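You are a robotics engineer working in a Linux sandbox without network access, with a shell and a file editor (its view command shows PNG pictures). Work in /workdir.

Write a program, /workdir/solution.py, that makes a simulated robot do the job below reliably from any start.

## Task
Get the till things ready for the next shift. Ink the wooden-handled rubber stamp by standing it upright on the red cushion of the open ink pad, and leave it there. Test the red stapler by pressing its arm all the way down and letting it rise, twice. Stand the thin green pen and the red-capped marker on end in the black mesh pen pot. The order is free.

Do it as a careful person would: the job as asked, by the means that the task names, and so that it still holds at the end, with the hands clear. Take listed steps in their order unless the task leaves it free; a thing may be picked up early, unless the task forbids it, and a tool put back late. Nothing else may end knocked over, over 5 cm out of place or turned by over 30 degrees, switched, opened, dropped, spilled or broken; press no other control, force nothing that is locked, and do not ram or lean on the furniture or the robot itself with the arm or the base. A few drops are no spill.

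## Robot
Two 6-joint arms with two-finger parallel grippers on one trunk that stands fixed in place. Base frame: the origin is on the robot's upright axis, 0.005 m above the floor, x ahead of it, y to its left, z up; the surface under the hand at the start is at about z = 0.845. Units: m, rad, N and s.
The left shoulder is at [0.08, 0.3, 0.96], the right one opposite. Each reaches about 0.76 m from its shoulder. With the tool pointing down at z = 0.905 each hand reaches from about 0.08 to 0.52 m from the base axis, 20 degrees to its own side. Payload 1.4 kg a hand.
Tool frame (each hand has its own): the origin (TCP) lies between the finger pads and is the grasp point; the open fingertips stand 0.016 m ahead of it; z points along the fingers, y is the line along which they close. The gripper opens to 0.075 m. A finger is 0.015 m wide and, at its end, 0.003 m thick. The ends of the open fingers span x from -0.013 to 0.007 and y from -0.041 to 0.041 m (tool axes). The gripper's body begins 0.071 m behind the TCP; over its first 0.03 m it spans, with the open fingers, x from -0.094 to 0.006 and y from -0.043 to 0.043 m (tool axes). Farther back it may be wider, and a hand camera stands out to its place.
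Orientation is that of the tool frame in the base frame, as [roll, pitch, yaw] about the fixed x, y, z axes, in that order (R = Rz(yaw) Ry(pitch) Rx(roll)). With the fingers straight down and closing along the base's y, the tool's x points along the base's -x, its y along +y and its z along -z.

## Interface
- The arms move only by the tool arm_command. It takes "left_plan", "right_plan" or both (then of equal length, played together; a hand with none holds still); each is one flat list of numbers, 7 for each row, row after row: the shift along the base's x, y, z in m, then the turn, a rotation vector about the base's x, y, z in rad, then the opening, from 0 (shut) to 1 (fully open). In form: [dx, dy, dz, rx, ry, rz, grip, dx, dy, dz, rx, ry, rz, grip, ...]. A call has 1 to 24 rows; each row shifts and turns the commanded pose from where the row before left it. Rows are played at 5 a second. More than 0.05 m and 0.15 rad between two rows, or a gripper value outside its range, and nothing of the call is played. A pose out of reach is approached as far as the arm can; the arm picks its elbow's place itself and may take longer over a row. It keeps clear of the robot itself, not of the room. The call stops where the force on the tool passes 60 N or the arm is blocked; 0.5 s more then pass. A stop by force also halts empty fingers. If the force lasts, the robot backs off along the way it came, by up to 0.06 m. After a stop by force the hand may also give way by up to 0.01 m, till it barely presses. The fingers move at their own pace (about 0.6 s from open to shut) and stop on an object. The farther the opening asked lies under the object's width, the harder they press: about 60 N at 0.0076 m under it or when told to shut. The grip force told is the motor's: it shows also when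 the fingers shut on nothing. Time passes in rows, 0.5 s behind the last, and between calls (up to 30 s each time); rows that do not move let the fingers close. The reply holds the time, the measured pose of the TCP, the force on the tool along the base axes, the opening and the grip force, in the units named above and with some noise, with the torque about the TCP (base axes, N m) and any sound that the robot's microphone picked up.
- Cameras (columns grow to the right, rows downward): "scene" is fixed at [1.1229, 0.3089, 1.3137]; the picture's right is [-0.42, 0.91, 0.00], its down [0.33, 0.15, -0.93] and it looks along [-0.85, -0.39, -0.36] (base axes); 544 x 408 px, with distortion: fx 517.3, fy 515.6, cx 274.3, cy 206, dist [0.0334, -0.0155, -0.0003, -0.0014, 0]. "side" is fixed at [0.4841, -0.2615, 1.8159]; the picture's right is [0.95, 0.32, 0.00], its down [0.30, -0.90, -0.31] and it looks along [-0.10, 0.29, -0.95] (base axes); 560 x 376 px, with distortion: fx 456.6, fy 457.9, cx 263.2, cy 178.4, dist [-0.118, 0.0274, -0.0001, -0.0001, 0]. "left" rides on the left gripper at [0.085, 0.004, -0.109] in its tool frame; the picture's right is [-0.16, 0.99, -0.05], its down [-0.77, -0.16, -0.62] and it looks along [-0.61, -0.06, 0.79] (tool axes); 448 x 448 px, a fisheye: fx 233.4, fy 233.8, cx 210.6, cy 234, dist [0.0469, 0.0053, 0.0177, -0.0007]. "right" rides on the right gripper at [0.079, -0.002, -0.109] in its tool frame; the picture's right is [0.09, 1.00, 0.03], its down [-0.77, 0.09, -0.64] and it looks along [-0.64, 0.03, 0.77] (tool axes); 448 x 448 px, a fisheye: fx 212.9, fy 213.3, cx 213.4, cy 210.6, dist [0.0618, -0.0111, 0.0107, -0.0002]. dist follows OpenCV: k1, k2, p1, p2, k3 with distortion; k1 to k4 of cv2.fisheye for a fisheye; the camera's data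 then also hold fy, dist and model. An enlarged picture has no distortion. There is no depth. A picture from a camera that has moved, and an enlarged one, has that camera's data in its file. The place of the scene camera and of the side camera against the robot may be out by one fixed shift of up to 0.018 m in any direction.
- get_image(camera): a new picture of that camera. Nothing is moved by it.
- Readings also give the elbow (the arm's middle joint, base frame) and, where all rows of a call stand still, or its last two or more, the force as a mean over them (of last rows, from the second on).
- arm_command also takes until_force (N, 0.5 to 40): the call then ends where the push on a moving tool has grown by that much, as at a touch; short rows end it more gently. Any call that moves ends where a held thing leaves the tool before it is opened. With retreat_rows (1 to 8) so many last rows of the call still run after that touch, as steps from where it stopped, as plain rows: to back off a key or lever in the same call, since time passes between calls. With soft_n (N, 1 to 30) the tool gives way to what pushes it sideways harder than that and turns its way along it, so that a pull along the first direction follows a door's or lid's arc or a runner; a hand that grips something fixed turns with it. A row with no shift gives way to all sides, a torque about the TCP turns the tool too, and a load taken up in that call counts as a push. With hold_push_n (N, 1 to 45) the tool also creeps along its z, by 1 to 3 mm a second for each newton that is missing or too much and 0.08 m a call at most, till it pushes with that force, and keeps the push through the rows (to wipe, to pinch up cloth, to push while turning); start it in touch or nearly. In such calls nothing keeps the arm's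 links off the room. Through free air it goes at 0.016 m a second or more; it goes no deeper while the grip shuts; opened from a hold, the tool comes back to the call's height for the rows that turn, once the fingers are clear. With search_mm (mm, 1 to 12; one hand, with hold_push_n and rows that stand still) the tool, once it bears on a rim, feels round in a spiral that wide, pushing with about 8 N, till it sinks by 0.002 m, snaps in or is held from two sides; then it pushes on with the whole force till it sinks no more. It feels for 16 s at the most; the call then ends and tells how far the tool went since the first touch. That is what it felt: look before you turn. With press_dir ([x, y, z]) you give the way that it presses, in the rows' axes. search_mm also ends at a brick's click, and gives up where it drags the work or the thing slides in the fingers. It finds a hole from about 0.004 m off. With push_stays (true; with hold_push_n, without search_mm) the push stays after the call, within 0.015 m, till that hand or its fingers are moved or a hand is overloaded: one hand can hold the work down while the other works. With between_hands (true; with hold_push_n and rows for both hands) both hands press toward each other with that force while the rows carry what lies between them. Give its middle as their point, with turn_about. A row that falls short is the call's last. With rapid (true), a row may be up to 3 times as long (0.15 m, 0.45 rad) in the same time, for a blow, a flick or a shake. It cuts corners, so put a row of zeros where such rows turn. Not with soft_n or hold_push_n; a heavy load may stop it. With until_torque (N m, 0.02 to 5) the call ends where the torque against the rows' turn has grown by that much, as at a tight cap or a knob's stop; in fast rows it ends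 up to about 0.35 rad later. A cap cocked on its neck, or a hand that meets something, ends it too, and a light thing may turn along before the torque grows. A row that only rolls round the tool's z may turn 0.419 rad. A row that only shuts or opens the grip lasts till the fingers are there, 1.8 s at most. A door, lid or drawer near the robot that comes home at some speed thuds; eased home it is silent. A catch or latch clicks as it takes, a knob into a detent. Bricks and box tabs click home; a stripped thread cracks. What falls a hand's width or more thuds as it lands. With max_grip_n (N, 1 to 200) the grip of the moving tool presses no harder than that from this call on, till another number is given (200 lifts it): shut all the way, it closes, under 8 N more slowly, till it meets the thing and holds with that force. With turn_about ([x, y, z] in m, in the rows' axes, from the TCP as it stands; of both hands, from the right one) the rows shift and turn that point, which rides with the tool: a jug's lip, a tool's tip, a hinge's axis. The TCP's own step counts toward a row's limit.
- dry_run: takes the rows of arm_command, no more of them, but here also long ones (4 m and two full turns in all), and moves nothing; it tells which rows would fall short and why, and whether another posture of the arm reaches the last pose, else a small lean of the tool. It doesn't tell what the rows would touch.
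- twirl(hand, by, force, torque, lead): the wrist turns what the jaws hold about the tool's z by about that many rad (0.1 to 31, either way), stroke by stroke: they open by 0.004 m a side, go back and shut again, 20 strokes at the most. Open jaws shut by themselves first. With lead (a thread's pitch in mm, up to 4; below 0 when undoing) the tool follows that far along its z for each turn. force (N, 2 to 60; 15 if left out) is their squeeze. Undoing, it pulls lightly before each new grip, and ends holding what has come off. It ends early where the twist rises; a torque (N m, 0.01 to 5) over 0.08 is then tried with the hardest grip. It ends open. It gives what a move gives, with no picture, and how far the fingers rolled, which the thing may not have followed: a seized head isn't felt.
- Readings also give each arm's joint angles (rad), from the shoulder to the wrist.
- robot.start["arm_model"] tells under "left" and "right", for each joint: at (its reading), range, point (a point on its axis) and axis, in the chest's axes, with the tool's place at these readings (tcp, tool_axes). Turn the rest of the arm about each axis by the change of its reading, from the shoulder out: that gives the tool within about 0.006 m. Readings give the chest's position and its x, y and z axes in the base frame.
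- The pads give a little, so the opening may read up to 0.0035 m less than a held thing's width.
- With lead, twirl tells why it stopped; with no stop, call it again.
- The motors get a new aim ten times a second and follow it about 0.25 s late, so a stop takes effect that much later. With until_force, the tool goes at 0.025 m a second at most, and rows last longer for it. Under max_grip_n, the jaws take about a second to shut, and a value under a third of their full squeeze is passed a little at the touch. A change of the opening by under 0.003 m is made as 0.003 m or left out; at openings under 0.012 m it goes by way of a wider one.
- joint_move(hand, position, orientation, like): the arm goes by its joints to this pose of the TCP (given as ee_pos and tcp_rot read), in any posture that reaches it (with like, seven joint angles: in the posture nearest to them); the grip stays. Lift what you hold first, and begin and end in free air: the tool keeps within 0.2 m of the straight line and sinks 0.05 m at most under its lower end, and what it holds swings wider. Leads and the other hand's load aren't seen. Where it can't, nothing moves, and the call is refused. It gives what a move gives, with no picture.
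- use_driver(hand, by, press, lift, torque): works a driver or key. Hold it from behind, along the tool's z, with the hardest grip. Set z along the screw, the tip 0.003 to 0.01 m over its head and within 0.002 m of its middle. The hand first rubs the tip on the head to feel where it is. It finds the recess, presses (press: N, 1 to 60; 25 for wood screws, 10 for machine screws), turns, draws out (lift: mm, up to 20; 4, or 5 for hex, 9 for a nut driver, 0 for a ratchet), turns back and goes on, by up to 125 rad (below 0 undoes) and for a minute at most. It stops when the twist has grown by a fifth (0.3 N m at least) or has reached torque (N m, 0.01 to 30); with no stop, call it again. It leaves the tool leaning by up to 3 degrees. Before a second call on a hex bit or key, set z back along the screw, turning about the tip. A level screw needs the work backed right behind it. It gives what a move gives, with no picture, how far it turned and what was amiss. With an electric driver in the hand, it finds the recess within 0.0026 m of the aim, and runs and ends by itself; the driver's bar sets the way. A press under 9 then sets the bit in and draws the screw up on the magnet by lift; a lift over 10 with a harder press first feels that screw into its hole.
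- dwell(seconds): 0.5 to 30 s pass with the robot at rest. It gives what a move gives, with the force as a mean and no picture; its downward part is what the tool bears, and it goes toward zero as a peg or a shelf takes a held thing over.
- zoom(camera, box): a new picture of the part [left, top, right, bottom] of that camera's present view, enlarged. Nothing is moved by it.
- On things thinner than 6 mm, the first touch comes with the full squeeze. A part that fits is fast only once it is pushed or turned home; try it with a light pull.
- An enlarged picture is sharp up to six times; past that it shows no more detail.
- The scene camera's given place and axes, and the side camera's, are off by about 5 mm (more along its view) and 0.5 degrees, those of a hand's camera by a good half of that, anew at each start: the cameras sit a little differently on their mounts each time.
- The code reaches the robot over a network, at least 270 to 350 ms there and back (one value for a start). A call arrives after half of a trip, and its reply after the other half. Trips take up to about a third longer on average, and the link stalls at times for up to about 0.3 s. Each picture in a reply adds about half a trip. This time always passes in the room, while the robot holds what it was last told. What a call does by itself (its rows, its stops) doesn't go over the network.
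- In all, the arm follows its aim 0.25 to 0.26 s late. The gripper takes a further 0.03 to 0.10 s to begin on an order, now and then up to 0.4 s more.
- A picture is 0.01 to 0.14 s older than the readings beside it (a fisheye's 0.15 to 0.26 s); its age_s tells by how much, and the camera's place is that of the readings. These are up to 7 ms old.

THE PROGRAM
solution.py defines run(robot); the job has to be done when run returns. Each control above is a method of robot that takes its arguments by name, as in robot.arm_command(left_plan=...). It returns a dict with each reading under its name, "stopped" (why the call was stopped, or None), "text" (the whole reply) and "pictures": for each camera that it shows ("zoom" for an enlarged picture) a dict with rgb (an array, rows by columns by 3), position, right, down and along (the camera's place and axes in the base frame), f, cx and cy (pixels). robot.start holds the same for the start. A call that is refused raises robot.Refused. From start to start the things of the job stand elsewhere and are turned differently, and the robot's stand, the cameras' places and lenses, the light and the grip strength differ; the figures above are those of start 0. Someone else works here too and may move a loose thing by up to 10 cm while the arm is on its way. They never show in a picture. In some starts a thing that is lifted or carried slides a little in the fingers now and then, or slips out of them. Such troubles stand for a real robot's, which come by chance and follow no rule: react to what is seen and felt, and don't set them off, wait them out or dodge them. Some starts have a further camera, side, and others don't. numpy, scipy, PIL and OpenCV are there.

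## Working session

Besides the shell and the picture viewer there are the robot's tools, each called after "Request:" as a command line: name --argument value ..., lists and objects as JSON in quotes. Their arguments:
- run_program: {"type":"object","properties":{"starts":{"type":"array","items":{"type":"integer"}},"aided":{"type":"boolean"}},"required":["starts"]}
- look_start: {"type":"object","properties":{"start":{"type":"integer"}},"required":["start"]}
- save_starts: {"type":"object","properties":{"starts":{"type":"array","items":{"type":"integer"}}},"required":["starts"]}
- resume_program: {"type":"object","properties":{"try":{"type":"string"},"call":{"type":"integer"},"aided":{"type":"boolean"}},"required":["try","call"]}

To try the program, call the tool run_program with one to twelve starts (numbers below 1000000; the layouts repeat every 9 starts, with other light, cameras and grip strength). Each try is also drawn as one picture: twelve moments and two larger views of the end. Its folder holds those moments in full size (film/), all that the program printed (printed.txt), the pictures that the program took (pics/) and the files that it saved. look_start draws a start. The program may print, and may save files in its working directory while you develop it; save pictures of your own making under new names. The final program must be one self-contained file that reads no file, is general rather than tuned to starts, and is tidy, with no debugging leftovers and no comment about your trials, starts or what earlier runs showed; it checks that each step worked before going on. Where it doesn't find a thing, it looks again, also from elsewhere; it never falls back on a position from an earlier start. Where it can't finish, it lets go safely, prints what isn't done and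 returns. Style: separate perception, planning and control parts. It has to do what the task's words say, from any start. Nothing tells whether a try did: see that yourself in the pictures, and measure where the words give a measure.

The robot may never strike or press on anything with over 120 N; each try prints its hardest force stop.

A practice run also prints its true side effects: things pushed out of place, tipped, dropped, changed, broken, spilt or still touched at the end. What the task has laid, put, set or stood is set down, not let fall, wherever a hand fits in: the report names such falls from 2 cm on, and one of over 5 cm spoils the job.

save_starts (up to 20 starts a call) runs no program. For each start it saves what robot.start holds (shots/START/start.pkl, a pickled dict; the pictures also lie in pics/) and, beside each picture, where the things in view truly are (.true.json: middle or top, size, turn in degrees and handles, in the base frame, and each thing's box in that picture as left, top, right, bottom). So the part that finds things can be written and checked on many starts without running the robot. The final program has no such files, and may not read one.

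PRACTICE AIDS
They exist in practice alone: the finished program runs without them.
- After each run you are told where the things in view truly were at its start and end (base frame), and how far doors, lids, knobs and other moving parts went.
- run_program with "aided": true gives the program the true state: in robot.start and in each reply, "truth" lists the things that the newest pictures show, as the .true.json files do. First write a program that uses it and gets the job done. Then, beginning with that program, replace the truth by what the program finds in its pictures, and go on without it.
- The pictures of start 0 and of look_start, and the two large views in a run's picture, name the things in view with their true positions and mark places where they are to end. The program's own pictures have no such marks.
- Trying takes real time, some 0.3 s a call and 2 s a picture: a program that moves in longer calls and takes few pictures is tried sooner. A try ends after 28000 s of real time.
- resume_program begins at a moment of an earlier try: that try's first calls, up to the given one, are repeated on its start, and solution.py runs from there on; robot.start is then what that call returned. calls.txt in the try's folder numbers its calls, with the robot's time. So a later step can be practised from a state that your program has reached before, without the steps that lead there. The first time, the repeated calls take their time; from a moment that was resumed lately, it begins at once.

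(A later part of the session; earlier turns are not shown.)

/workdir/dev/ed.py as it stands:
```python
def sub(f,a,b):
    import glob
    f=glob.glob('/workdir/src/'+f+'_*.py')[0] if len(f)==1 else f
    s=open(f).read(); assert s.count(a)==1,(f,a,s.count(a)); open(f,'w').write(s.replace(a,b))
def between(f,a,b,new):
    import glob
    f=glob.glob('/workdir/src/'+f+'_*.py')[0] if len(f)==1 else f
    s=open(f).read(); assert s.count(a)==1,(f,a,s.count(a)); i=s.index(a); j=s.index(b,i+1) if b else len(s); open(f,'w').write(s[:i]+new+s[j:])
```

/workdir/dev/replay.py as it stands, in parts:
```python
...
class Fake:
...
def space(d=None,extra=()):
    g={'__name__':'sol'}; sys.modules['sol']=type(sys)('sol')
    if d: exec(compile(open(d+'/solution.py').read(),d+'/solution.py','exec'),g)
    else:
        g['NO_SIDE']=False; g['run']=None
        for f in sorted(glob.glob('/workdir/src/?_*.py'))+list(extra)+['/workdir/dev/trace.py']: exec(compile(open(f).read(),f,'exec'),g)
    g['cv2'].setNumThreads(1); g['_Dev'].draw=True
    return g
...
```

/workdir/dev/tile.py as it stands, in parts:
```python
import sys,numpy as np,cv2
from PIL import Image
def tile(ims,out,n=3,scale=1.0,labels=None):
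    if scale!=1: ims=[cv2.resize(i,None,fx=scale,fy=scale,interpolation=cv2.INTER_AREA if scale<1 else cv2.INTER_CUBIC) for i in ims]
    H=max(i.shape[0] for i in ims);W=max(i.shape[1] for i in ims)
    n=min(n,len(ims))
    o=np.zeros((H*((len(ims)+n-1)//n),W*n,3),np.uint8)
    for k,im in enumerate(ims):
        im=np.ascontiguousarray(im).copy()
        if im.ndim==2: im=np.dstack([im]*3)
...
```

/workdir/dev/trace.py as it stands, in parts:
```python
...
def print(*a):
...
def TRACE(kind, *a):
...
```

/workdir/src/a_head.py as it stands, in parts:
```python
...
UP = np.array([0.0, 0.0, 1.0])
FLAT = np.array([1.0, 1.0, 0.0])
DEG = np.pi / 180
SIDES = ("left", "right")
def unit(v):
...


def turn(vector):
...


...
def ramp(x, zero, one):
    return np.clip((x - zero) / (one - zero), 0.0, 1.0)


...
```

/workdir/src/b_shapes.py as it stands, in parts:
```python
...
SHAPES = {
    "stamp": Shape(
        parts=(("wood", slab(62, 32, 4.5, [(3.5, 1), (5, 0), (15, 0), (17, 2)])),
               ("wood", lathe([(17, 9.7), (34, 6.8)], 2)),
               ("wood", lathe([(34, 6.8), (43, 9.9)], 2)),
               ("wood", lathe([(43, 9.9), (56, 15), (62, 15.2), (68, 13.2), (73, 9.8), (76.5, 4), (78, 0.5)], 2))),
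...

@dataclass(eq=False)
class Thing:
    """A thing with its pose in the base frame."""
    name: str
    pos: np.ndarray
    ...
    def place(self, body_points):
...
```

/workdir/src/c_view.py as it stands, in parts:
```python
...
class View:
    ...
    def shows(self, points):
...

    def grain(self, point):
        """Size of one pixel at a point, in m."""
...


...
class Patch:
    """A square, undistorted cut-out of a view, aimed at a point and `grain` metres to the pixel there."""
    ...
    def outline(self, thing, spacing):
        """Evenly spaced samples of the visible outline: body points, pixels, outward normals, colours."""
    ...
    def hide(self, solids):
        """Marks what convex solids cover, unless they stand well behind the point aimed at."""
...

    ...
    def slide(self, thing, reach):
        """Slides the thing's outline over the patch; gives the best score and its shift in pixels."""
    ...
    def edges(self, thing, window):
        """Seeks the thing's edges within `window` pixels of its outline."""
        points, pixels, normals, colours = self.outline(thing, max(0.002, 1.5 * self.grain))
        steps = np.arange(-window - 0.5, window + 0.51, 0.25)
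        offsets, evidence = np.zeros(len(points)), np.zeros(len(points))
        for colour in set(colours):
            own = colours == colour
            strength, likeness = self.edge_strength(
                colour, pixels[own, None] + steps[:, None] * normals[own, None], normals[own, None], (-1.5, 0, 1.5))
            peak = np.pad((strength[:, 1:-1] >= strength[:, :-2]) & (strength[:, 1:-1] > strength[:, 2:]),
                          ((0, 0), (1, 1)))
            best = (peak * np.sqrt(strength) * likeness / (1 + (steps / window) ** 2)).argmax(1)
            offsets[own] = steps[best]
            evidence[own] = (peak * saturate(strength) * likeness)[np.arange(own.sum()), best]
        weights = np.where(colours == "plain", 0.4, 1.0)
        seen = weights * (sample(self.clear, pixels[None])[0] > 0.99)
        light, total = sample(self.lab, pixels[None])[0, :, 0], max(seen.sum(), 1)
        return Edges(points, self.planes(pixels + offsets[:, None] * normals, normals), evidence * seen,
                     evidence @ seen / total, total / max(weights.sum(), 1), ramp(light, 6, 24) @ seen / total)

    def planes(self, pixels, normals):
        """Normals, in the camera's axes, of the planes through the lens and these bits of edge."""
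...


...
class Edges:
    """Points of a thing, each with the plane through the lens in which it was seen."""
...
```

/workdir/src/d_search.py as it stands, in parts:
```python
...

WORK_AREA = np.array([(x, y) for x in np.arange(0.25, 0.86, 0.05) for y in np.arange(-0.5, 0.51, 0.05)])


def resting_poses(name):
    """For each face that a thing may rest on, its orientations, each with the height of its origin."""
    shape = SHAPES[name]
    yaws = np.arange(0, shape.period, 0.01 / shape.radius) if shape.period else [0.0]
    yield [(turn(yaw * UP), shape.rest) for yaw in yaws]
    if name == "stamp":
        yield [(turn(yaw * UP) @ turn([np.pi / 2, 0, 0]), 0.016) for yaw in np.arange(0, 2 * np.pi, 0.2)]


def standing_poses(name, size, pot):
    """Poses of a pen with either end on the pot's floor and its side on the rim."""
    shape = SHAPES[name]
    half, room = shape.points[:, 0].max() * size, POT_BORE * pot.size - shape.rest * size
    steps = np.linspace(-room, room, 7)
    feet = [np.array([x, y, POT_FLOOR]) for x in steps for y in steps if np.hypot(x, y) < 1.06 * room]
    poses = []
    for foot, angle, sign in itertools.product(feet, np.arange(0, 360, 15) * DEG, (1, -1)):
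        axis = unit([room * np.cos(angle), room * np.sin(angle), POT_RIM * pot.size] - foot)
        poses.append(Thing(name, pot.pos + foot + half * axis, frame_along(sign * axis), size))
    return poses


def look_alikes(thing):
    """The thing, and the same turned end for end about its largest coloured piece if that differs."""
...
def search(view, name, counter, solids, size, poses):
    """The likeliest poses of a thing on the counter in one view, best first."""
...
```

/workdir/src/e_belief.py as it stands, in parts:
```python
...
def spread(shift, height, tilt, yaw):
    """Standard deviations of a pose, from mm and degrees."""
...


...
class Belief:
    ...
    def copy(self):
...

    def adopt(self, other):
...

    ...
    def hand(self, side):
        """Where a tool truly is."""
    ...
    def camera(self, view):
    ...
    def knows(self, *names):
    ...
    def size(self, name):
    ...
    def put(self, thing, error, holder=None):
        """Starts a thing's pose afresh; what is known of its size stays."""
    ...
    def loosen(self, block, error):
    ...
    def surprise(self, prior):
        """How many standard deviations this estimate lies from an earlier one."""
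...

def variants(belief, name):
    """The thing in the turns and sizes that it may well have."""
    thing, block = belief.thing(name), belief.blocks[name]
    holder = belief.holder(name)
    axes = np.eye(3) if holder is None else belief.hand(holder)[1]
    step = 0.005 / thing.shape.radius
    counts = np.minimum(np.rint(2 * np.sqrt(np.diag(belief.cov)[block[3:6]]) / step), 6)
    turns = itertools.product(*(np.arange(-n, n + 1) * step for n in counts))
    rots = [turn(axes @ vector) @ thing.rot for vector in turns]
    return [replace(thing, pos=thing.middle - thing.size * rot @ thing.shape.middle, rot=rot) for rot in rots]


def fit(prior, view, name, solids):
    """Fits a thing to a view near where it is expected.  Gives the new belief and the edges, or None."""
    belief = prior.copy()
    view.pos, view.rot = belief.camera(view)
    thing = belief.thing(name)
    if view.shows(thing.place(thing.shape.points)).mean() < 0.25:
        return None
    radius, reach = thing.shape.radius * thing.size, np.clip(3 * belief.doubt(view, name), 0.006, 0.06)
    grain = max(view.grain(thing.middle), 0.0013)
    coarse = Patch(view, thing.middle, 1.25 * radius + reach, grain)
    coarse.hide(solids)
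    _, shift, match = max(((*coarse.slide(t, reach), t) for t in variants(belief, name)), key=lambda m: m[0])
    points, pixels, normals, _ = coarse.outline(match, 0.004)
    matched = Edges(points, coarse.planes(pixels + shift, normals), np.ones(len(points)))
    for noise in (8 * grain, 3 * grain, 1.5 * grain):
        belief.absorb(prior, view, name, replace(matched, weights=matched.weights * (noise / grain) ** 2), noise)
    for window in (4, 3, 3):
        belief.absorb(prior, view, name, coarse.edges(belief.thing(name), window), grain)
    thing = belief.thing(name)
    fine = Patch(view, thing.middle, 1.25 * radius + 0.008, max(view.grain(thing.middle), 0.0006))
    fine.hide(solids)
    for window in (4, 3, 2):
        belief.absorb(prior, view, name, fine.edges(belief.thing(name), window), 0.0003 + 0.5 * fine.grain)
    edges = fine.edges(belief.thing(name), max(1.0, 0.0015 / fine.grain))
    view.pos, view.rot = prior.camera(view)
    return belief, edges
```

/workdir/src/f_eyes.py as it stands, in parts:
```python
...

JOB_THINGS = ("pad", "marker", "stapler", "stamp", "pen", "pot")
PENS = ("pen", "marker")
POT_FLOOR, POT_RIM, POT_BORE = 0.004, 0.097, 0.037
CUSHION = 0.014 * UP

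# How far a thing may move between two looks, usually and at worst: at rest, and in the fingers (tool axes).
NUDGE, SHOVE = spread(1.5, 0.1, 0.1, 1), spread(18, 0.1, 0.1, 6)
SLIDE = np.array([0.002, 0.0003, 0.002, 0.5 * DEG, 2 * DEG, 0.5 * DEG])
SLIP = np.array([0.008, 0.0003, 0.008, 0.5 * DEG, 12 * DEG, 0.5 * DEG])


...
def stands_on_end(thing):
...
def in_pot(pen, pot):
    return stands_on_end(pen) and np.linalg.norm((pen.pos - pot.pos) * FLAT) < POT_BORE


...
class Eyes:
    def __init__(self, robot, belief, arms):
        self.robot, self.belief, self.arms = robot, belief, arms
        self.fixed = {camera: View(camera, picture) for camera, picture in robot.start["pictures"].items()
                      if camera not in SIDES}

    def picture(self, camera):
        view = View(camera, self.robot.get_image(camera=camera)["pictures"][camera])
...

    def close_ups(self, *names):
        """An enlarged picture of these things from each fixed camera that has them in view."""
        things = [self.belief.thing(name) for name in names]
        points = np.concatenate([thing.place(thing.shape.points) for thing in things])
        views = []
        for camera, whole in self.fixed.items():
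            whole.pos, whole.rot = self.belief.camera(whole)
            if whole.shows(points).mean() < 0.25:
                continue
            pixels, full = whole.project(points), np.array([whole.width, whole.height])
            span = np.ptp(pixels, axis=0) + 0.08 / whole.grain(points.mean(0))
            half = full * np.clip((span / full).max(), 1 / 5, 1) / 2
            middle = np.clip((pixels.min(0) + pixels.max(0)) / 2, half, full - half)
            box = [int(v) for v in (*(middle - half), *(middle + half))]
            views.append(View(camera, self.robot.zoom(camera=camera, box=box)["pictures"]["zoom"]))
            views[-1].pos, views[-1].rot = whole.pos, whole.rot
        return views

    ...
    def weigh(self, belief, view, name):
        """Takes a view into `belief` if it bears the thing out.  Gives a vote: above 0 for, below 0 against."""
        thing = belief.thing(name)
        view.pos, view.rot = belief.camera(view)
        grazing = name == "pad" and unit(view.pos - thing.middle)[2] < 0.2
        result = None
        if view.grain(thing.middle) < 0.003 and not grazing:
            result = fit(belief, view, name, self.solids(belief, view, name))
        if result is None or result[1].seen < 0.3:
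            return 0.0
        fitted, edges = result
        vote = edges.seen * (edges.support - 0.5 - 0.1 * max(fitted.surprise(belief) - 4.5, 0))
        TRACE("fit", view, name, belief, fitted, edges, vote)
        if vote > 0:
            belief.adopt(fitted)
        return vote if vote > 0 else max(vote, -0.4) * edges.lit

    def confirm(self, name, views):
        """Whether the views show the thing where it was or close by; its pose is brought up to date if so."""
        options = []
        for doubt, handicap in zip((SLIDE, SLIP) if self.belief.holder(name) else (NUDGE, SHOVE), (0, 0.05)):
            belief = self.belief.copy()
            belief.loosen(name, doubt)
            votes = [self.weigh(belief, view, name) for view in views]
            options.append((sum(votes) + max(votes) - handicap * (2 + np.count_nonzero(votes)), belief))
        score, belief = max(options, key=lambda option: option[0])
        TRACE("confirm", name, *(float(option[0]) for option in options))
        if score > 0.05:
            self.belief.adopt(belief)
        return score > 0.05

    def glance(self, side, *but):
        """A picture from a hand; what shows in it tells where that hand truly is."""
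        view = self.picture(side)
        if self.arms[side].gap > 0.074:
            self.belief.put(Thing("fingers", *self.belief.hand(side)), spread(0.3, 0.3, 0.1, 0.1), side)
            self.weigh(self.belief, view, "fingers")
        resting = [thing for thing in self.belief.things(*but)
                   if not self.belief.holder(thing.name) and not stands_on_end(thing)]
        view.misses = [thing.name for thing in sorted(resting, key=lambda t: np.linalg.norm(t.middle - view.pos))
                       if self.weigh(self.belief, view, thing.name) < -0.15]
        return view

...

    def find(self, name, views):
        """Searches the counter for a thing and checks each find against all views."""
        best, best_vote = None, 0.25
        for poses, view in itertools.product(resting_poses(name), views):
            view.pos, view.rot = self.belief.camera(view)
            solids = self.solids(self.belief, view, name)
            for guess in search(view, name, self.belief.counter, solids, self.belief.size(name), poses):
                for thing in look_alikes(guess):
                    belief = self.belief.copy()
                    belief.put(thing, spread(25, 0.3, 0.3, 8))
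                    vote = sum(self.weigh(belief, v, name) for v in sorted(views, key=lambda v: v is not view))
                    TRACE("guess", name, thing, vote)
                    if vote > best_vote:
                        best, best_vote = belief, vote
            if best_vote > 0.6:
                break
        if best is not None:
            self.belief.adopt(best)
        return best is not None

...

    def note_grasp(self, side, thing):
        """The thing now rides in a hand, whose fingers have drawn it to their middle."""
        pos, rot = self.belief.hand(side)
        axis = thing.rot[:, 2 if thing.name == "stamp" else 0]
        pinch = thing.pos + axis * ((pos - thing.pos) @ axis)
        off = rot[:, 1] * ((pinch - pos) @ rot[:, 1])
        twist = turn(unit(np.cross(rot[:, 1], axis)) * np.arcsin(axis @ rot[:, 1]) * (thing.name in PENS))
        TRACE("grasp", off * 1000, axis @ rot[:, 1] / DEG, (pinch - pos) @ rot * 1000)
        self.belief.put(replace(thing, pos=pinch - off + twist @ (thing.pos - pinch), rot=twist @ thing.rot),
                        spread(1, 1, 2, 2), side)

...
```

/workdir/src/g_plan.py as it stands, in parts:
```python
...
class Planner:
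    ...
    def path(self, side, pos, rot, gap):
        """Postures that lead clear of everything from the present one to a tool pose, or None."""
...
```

View /workdir/dev/v/r.png

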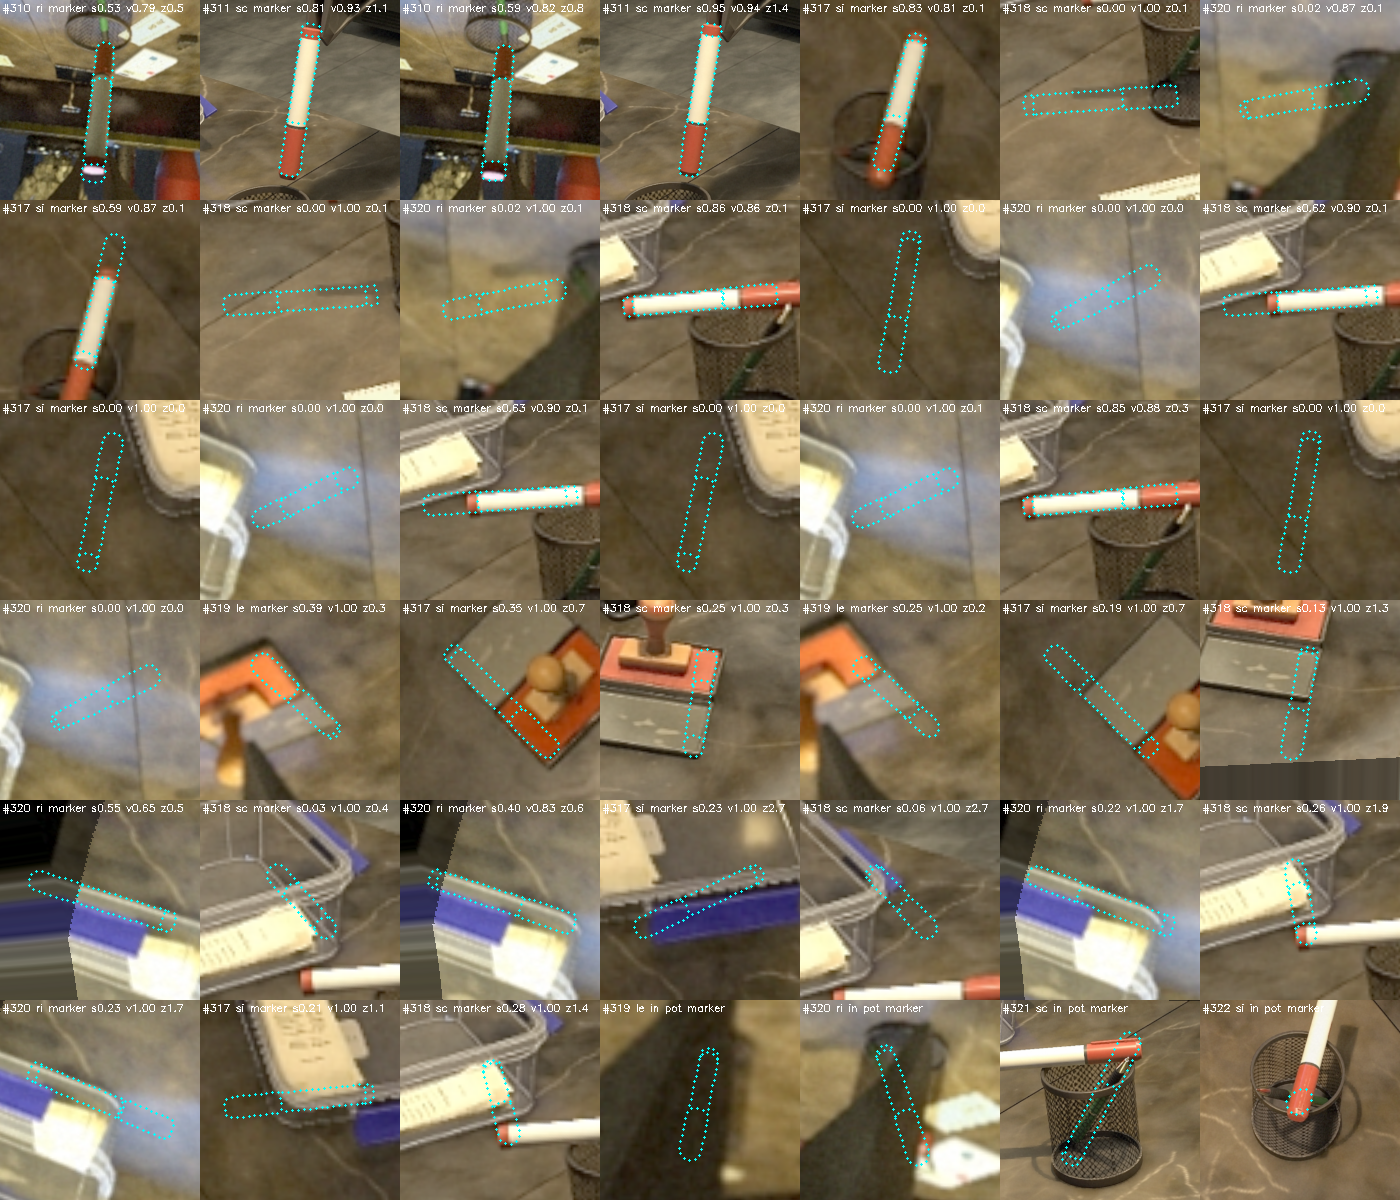

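```bash
cd /workdir && cat > dev/p.py <<'E'
from ed import *
# ---- perception
sub('c','''        points, pixels, normals, colours = self.outline(thing, max(0.002, 1.5 * self.grain))
''','''        spacing = max(0.002, 1.5 * self.grain)
        points, pixels, normals, colours = self.outline(thing, spacing)
''')
sub('c','''        return Edges(points, self.planes(pixels + offsets[:, None] * normals, normals), evidence * seen,
                     evidence @ seen / total, total / max(weights.sum(), 1), ramp(light, 6, 24) @ seen / total)
''','''        whole = max(weights.sum(), 2.8 * thing.shape.radius / spacing)
        return Edges(points, self.planes(pixels + offsets[:, None] * normals, normals), evidence * seen,
                     evidence @ seen / total, total / whole, ramp(light, 6, 24) @ seen / total)
''')
between('d','def resting_poses(','def standing_poses','''def resting_poses(name):
    """For each way that a thing may rest, the usual one first: its orientations, each with its origin's height."""
    shape = SHAPES[name]

    def turned(height, *tilts):
        period = shape.period if not np.any(tilts) else 2 * np.pi
        yaws = np.arange(0, period + 1e-9, 0.01 / shape.radius)
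        return [(turn(yaw * UP) @ turn(np.multiply(tilt, DEG)), height) for tilt in tilts for yaw in yaws]

    yield turned(shape.rest, (0, 0, 0))
    if name == "stamp":
        yield turned(0.012, (0, 0, 0))
        yield turned(0.016, (90, 0, 0))
        yield turned(0.034, (0, 108, 0))
    elif name in PENS:
        for tilt in (12, 30, 50):
            yield turned(shape.rest + shape.radius * np.sin(tilt * DEG), (0, tilt, 0), (0, -tilt, 0))
        yield turned(shape.rest + POT_RIM, (0, 0, 0))


''')
sub('d','''WORK_AREA = np.array([(x, y) for x in np.arange(0.25, 0.86, 0.05) for y in np.arange(-0.5, 0.51, 0.05)])
''','''WORK_AREA = np.array([(x, y) for x in np.arange(0.25, 0.86, 0.05) for y in np.arange(-0.6, 0.51, 0.05)])
''')
sub('f','''JOB_THINGS = ("pad", "marker", "stapler", "stamp", "pen", "pot")
PENS = ("pen", "marker")
POT_FLOOR, POT_RIM, POT_BORE = 0.004, 0.097, 0.037
CUSHION = 0.014 * UP

''','''JOB_THINGS = ("pad", "stapler", "stamp", "pot", "marker", "pen")

''')
sub('b','''

@dataclass(eq=False)
class Thing:''','''PENS = ("pen", "marker")
POT_FLOOR, POT_RIM, POT_BORE = 0.004, 0.097, 0.037
CUSHION = 0.014 * UP


@dataclass(eq=False)
class Thing:''')
between('e','def variants(','def fit(','''def variants(belief, name):
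    """The thing in the turns that it may well have: about its middle, or about the fingers that hold it."""
    thing, block, holder = belief.thing(name), belief.blocks[name][3:6], belief.holder(name)
    pivot, axes = belief.hand(holder) if holder else (thing.middle, np.eye(3))
    telling = (np.eye(3) - (name in PENS) * np.outer(thing.rot[:, 0], thing.rot[:, 0])) @ axes
    variances, ways = np.linalg.eigh(telling @ belief.cov[np.ix_(block, block)] @ telling.T)
    step = 0.005 / thing.shape.radius
    counts = np.rint(2 * np.sqrt(np.abs(variances)) / step)
    grid = np.array(list(itertools.product(*(np.arange(-n, n + 1) for n in counts))))
    turns = turn(step * grid[np.linalg.norm(grid / (counts + 0.5), axis=1) < 1] @ ways.T)
    return [replace(thing, pos=pivot + twist @ (thing.pos - pivot), rot=twist @ thing.rot) for twist in turns]


''')
sub('f','''# How far a thing may move between two looks, usually and at worst: at rest, and in the fingers (tool axes).
NUDGE, SHOVE = spread(1.5, 0.1, 0.1, 1), spread(18, 0.1, 0.1, 6)
SLIDE = np.array([0.002, 0.0003, 0.002, 0.5 * DEG, 2 * DEG, 0.5 * DEG])
SLIP = np.array([0.008, 0.0003, 0.008, 0.5 * DEG, 12 * DEG, 0.5 * DEG])
''','''# How far a thing may move between two looks, from usually to at worst: at rest, and in the fingers (tool axes).
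NUDGES = [spread(1.5, 0.1, 0.1, 1), spread(18, 0.1, 0.1, 6), spread(12, 5, 7, 7)]
SLIDES = [np.array([shift, 0.0003, shift, 0.5 * DEG, swing * DEG, 0.5 * DEG])
          for shift, swing in ((0.002, 2), (0.008, 12), (0.012, 40))]
''')
sub('f','''        vote = edges.seen * (edges.support - 0.5 - 0.1 * max(fitted.surprise(belief) - 4.5, 0))
''','''        behind_mesh = belief.knows("pot") and in_pot(thing, belief.thing("pot"))
        vote = edges.seen * (edges.support - 0.5 + 0.1 * behind_mesh - 0.1 * max(fitted.surprise(belief) - 4.5, 0))
''')
sub('f','''    return stands_on_end(pen) and np.linalg.norm((pen.pos - pot.pos) * FLAT) < POT_BORE
''','''    off = pen.pos - pot.pos
    return stands_on_end(pen) and np.linalg.norm(off * FLAT) < POT_BORE * pot.size and off[2] < 0.092
''')
between('f','    def confirm(','    def glance(','''    def confirm(self, name, views):
        """Whether the views show the thing where it was or close by; its pose is brought up to date if so."""
        best, best_score = None, 0.05
        for rank, doubt in enumerate(SLIDES if self.belief.holder(name) else NUDGES):
            if rank == 2 and best_score > 0.3:
                break
            belief = self.belief.copy()
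            belief.loosen(name, doubt)
            votes = [self.weigh(belief, view, name) for view in views]
            score = sum(votes) + max(votes) - 0.05 * np.sqrt(rank) * (2 + np.count_nonzero(votes))
            TRACE("confirm", name, rank, float(score))
            if score > best_score:
                best, best_score = belief, score
        if best:
            self.belief.adopt(best)
        return bool(best)

''')
between('f','    def find(self','    def note_grasp','''    def trial(self, thing, doubt, views):
        """The belief that results if a thing is taken to be about there, and how the views vote on that."""
        belief = self.belief.copy()
        belief.put(thing, doubt)
        vote = self.weigh(belief, views[0], thing.name)
        if vote > 0:
            vote += sum(self.weigh(belief, view, thing.name) for view in views[1:])
        TRACE("guess", thing.name, thing, vote)
        return belief, vote

    def find(self, name, views):
        """Searches the counter for a thing and checks each find against all views."""
        best, best_vote = None, 0.25
        for (unusual, poses), view in itertools.product(enumerate(resting_poses(name)), views):
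            doubt, handicap = (spread(25, 8, 7, 8), 0.15) if unusual else (spread(25, 0.3, 0.3, 8), 0)
            view.pos, view.rot = self.belief.camera(view)
            solids = self.solids(self.belief, view, name)
            for guess in search(view, name, self.belief.counter, solids, self.belief.size(name), poses):
                for thing in [guess] if unusual else look_alikes(guess):
                    belief, vote = self.trial(thing, doubt, sorted(views, key=lambda other: other is not view))
                    if vote - handicap > best_vote:
                        best, best_vote = belief, vote - handicap
            if best_vote > 0.6:
                break
        if best:
            self.belief.adopt(best)
        return bool(best)

    def find_in_pot(self, name, views):
        """Looks for a pen that stands in the pot, leaning on its rim."""
        pot = self.belief.thing("pot")
        tries, aim = standing_poses(name, self.belief.size(name), pot), pot.place(0.065 * UP)
        scores = np.zeros((len(views), len(tries)))
        for row, view in zip(scores, views):
            view.pos, view.rot = self.belief.camera(view)
            if view.shows(aim):
                patch = Patch(view, aim, 0.1, max(view.grain(aim), 0.0018))
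                patch.hide(self.solids(self.belief, view, name))
                broadside = [np.linalg.norm(np.cross(thing.rot[:, 0], unit(aim - view.pos))) for thing in tries]
                row[:] = (np.array([patch.slide(thing, 0.003)[0] for thing in tries]) - 0.2) * ramp(broadside, 0, 0.5)
        trials = [self.trial(tries[k], spread(4, 2, 4, 4), [views[n] for n in np.argsort(-scores[:, k])])
                  for k in {scores.sum(0).argmax(), *scores.argmax(1)}]
        belief, vote = max(trials, key=lambda trial: trial[1])
        TRACE("in pot", name, belief.thing(name), vote, views)
        found = vote > 0.2 and in_pot(belief.thing(name), pot)
        if found:
            self.belief.adopt(belief)
        return found

    def locate(self, name, views):
        """Finds a thing by whatever means, beginning with where it was last."""
        known = self.belief.knows(name)
        if known and not stands_on_end(self.belief.thing(name)) and self.confirm(name, views):
            return True
        if name in self.handled and name in PENS and self.belief.knows("pot"):
            if self.find_in_pot(name, views[-2:] + self.close_ups("pot")):
                return True
        return self.find(name, views)

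''')
sub('a','np.clip((x - zero) / (one - zero), 0.0, 1.0)','np.clip((np.asarray(x) - zero) / (one - zero), 0.0, 1.0)')
sub('f','''                      if camera not in SIDES}
''','''                      if camera not in SIDES}
        self.handled = set()
''')
sub('f','''        pos, rot = self.belief.hand(side)
        axis = thing.rot[:, 2''','''        self.handled.add(thing.name)
        pos, rot = self.belief.hand(side)
        axis = thing.rot[:, 2''')
sub('f','''    def close_ups(self, *names):
        """An enlarged picture of these things from each fixed camera that has them in view."""
        things = [self.belief.thing(name) for name in names]
        points = np.concatenate([thing.place(thing.shape.points) for thing in things])
        views = []
''','''    def close_ups(self, name):
        """An enlarged picture of a thing from each fixed camera that has it in view."""
        points, views = self.belief.thing(name).place(SHAPES[name].points), []
''')
sub('f','0.08 / whole.grain','0.1 / whole.grain')
E
cd dev && python p.py && cd .. && cat > dev/inpot.py <<'E'
"""inpot.py RUN: replays with the run's own code; at each in-pot check also tries the present code, for both pens."""
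import sys; sys.path.insert(0,'/workdir/dev')
from replay import *
import io,contextlib,time
d=sys.argv[1]; old=space(d); new=space()
orig=old['Eyes'].find_in_pot; out=[]
def both(self,name,views):
    for nm in ('pen','marker'):
        b=object.__new__(new['Belief']); b.adopt(self.belief)
        e=object.__new__(new['Eyes']); vars(e).update(vars(self)); e.belief=b
        vs=[new['View'](v.camera,v.lens) for v in views]; new['_Dev'].T=old['_Dev'].T
        s=io.StringIO(); t=time.time()
        with contextlib.redirect_stdout(s): r=e.find_in_pot(nm,vs)
        T=old['_Dev'].T; c=np.array(T[old['_NAME'][nm]]['centre'])-T['pen pot']['centre']; truly=np.hypot(*c[:2])<.04 and 0<c[2]<.035
        l=s.getvalue().strip().split('\n')
        out.append(f"{d[-11:]} {old['_Dev'].calls} {nm:6} truly {int(truly)} found {int(r)} {'' if truly==r else 'WRONG'} "+l[-1].split(']',2)[2][:5]+' '+(l[-1].split('err')[1] if truly else '')+' '+' '.join(' '.join(x.split()[2:3]+x.split()[4:6]) for x in l if ' fit ' in x)[:100*int(truly or r)])
    return orig(self,name,views)
old['Eyes'].find_in_pot=both
with contextlib.redirect_stdout(io.StringIO()):
    try: old['run'](Fake(d))
    except End as e: out.append(str(e))
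print('\n'.join(out))
E
nproc; for d in runs/013_start{5,7,13,15} runs/011_start{6,8,9,12}; do python dev/inpot.py $d > /tmp/$(basename $d).txt 2>&1 & done; wait; cat /tmp/01[13]_start*.txt | awk '{k=$1" "$3" "$5; if (c[k]++<2) print}' | cut -c1-190
```

```text
Shell command timed out.
Tool interaction exceeded 880.0 seconds.
```

```bash

```

```text
(no output)
```

```bash
cd /workdir && nproc; free -g | head -2; pgrep -af inpot | head; cat /sys/fs/cgroup/memory.max /sys/fs/cgroup/cpu.max 2>/dev/null; wc -l /tmp/01[13]_start*.txt; grep -c "def trial" src/f_eyes.py
```

```text
2
               total        used        free      shared  buff/cache   available
Mem:               3           0           3           0           0           3
0 /tmp/011_start12.txt
0 /tmp/011_start6.txt
0 /tmp/011_start8.txt
0 /tmp/011_start9.txt
0 /tmp/013_start13.txt
0 /tmp/013_start15.txt
0 /tmp/013_start5.txt
0 /tmp/013_start7.txt
0 total
1
```

```bash
cd /workdir && rm /tmp/01[13]_start*.txt; time (echo runs/013_start7 runs/013_start13 runs/011_start6 runs/011_start9 | tr ' ' '\n' | timeout 540 xargs -P2 -I{} sh -c 'python dev/inpot.py {} > /tmp/$(basename {}).txt 2>&1'); cat /tmp/01[13]_start*.txt | awk '{k=$1" "$3" "$5; if (c[k]++<2) print}' | cut -c1-190
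```

```text
/011_start6 284 pen    truly 1 found 1   0.74  [1.8 7.5 3.3] yaw -1.3 si s0.21 v0.37 le s0.08 v0.45 ri s0.07 v1.00 si s0.89 v0.71 sc s0.80 v1.00 ri s0.40 v0.46 sc s0.61 v
/011_start6 284 marker truly 0 found 0   0.0   
/011_start6 340 pen    truly 1 found 1   0.69  [1.6 8.  1.9] yaw -0.9 si s0.58 v0.77 ri s0.12 v0.49 si s0.85 v0.45 sc s0.32 v0.64 ri s0.07 v0.53 si s0.90 v0.72 sc s0.75 v
/011_start6 340 marker truly 0 found 0   0.0   
/011_start6 437 marker truly 1 found 1   0.82  [1.8 6.8 3.8] yaw 1.5 si s0.97 v1.00 ri s0.46 v0.68 sc s0.64 v0.86 si s0.97 v1.00 ri s0.46 v0.69 si s0.65 v0.88 ri s0.01 v
/011_start6 439 marker truly 1 found 1   0.85  [1.7 6.8 3.9] yaw 1.5 si s0.97 v1.00 ri s0.46 v0.68 sc s0.64 v0.86 si s0.97 v1.00 ri s0.48 v0.68 si s0.65 v0.89 ri s0.01 v
/011_start9 200 pen    truly 1 found 1   0.42  [-1.9  2.6  6.6] yaw -0.9 sc s0.57 v0.84 le s0.09 v0.37 si s0.58 v0.34 le s0.07 v0.73 sc s0.13 v1.00 si s0.92 v0.69 sc s0.57 v
/011_start9 200 marker truly 0 found 0   0.0   
/011_start9 255 pen    truly 1 found 1   0.48  [-3.5  0.   5.6] yaw -1.1 sc s0.57 v0.82 ri s0.61 v0.31 le s0.08 v0.36 sc s0.27 v1.00 si s0.92 v0.69 sc s0.56 v0.83 ri s0.63 v
/011_start9 255 marker truly 0 found 0   0.0   
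/011_start9 330 marker truly 1 found 1   0.26  [-7.1  3.5  3.2] yaw 124.9 ri s0.40 v0.59 le s0.46 v0.54 si s0.38 v0.82 si s0.19 v0.86 sc s0.67 v0.97 ri s0.36 v0.56 le s0.41 v
/011_start9 332 marker truly 1 found 1   0.21  [-7.2  3.6  3.2] yaw 124.5 ri s0.40 v0.59 le s0.46 v0.54 si s0.32 v0.79 si s0.19 v0.85 sc s0.66 v0.97 ri s0.35 v0.56 le s0.43 v
013_start13 322 pen    truly 0 found 0   0.0   
013_start13 322 marker truly 1 found 1   0.66  [3.9 7.3 4.5] yaw -120.9 si s0.38 v1.00 sc s0.16 v1.00 ri s0.69 v1.00 sc s0.46 v1.00 ri s0.06 v1.00 si s0.06 v1.00 ri s0.56 v
013_start13 332 pen    truly 0 found 0   0.0   
013_start13 332 marker truly 1 found 1   0.71  [3.8 7.4 4.7] yaw -123.4 si s0.34 v1.00 sc s0.19 v1.00 ri s0.15 v1.00 sc s0.44 v1.00 ri s0.11 v1.00 si s0.15 v1.00 ri s0.62 v
/013_start7 205 pen    truly 1 found 1   0.65  [4.  0.7 0.3] yaw -0.2 sc s0.54 v0.70 ri s0.82 v0.36 si s0.84 v0.92 sc s0.54 v0.69 ri s0.82 v0.36
/013_start7 205 marker truly 0 found 0   0.0   
/013_start7 263 pen    truly 1 found 1   0.50  [4.1 0.7 1.1] yaw -0.3 sc s0.54 v0.70 si s0.84 v0.92 sc s0.52 v0.70
/013_start7 263 marker truly 0 found 0   0.0   
real	6m14.229s
user	11m38.582s
sys	0m3.780s
```

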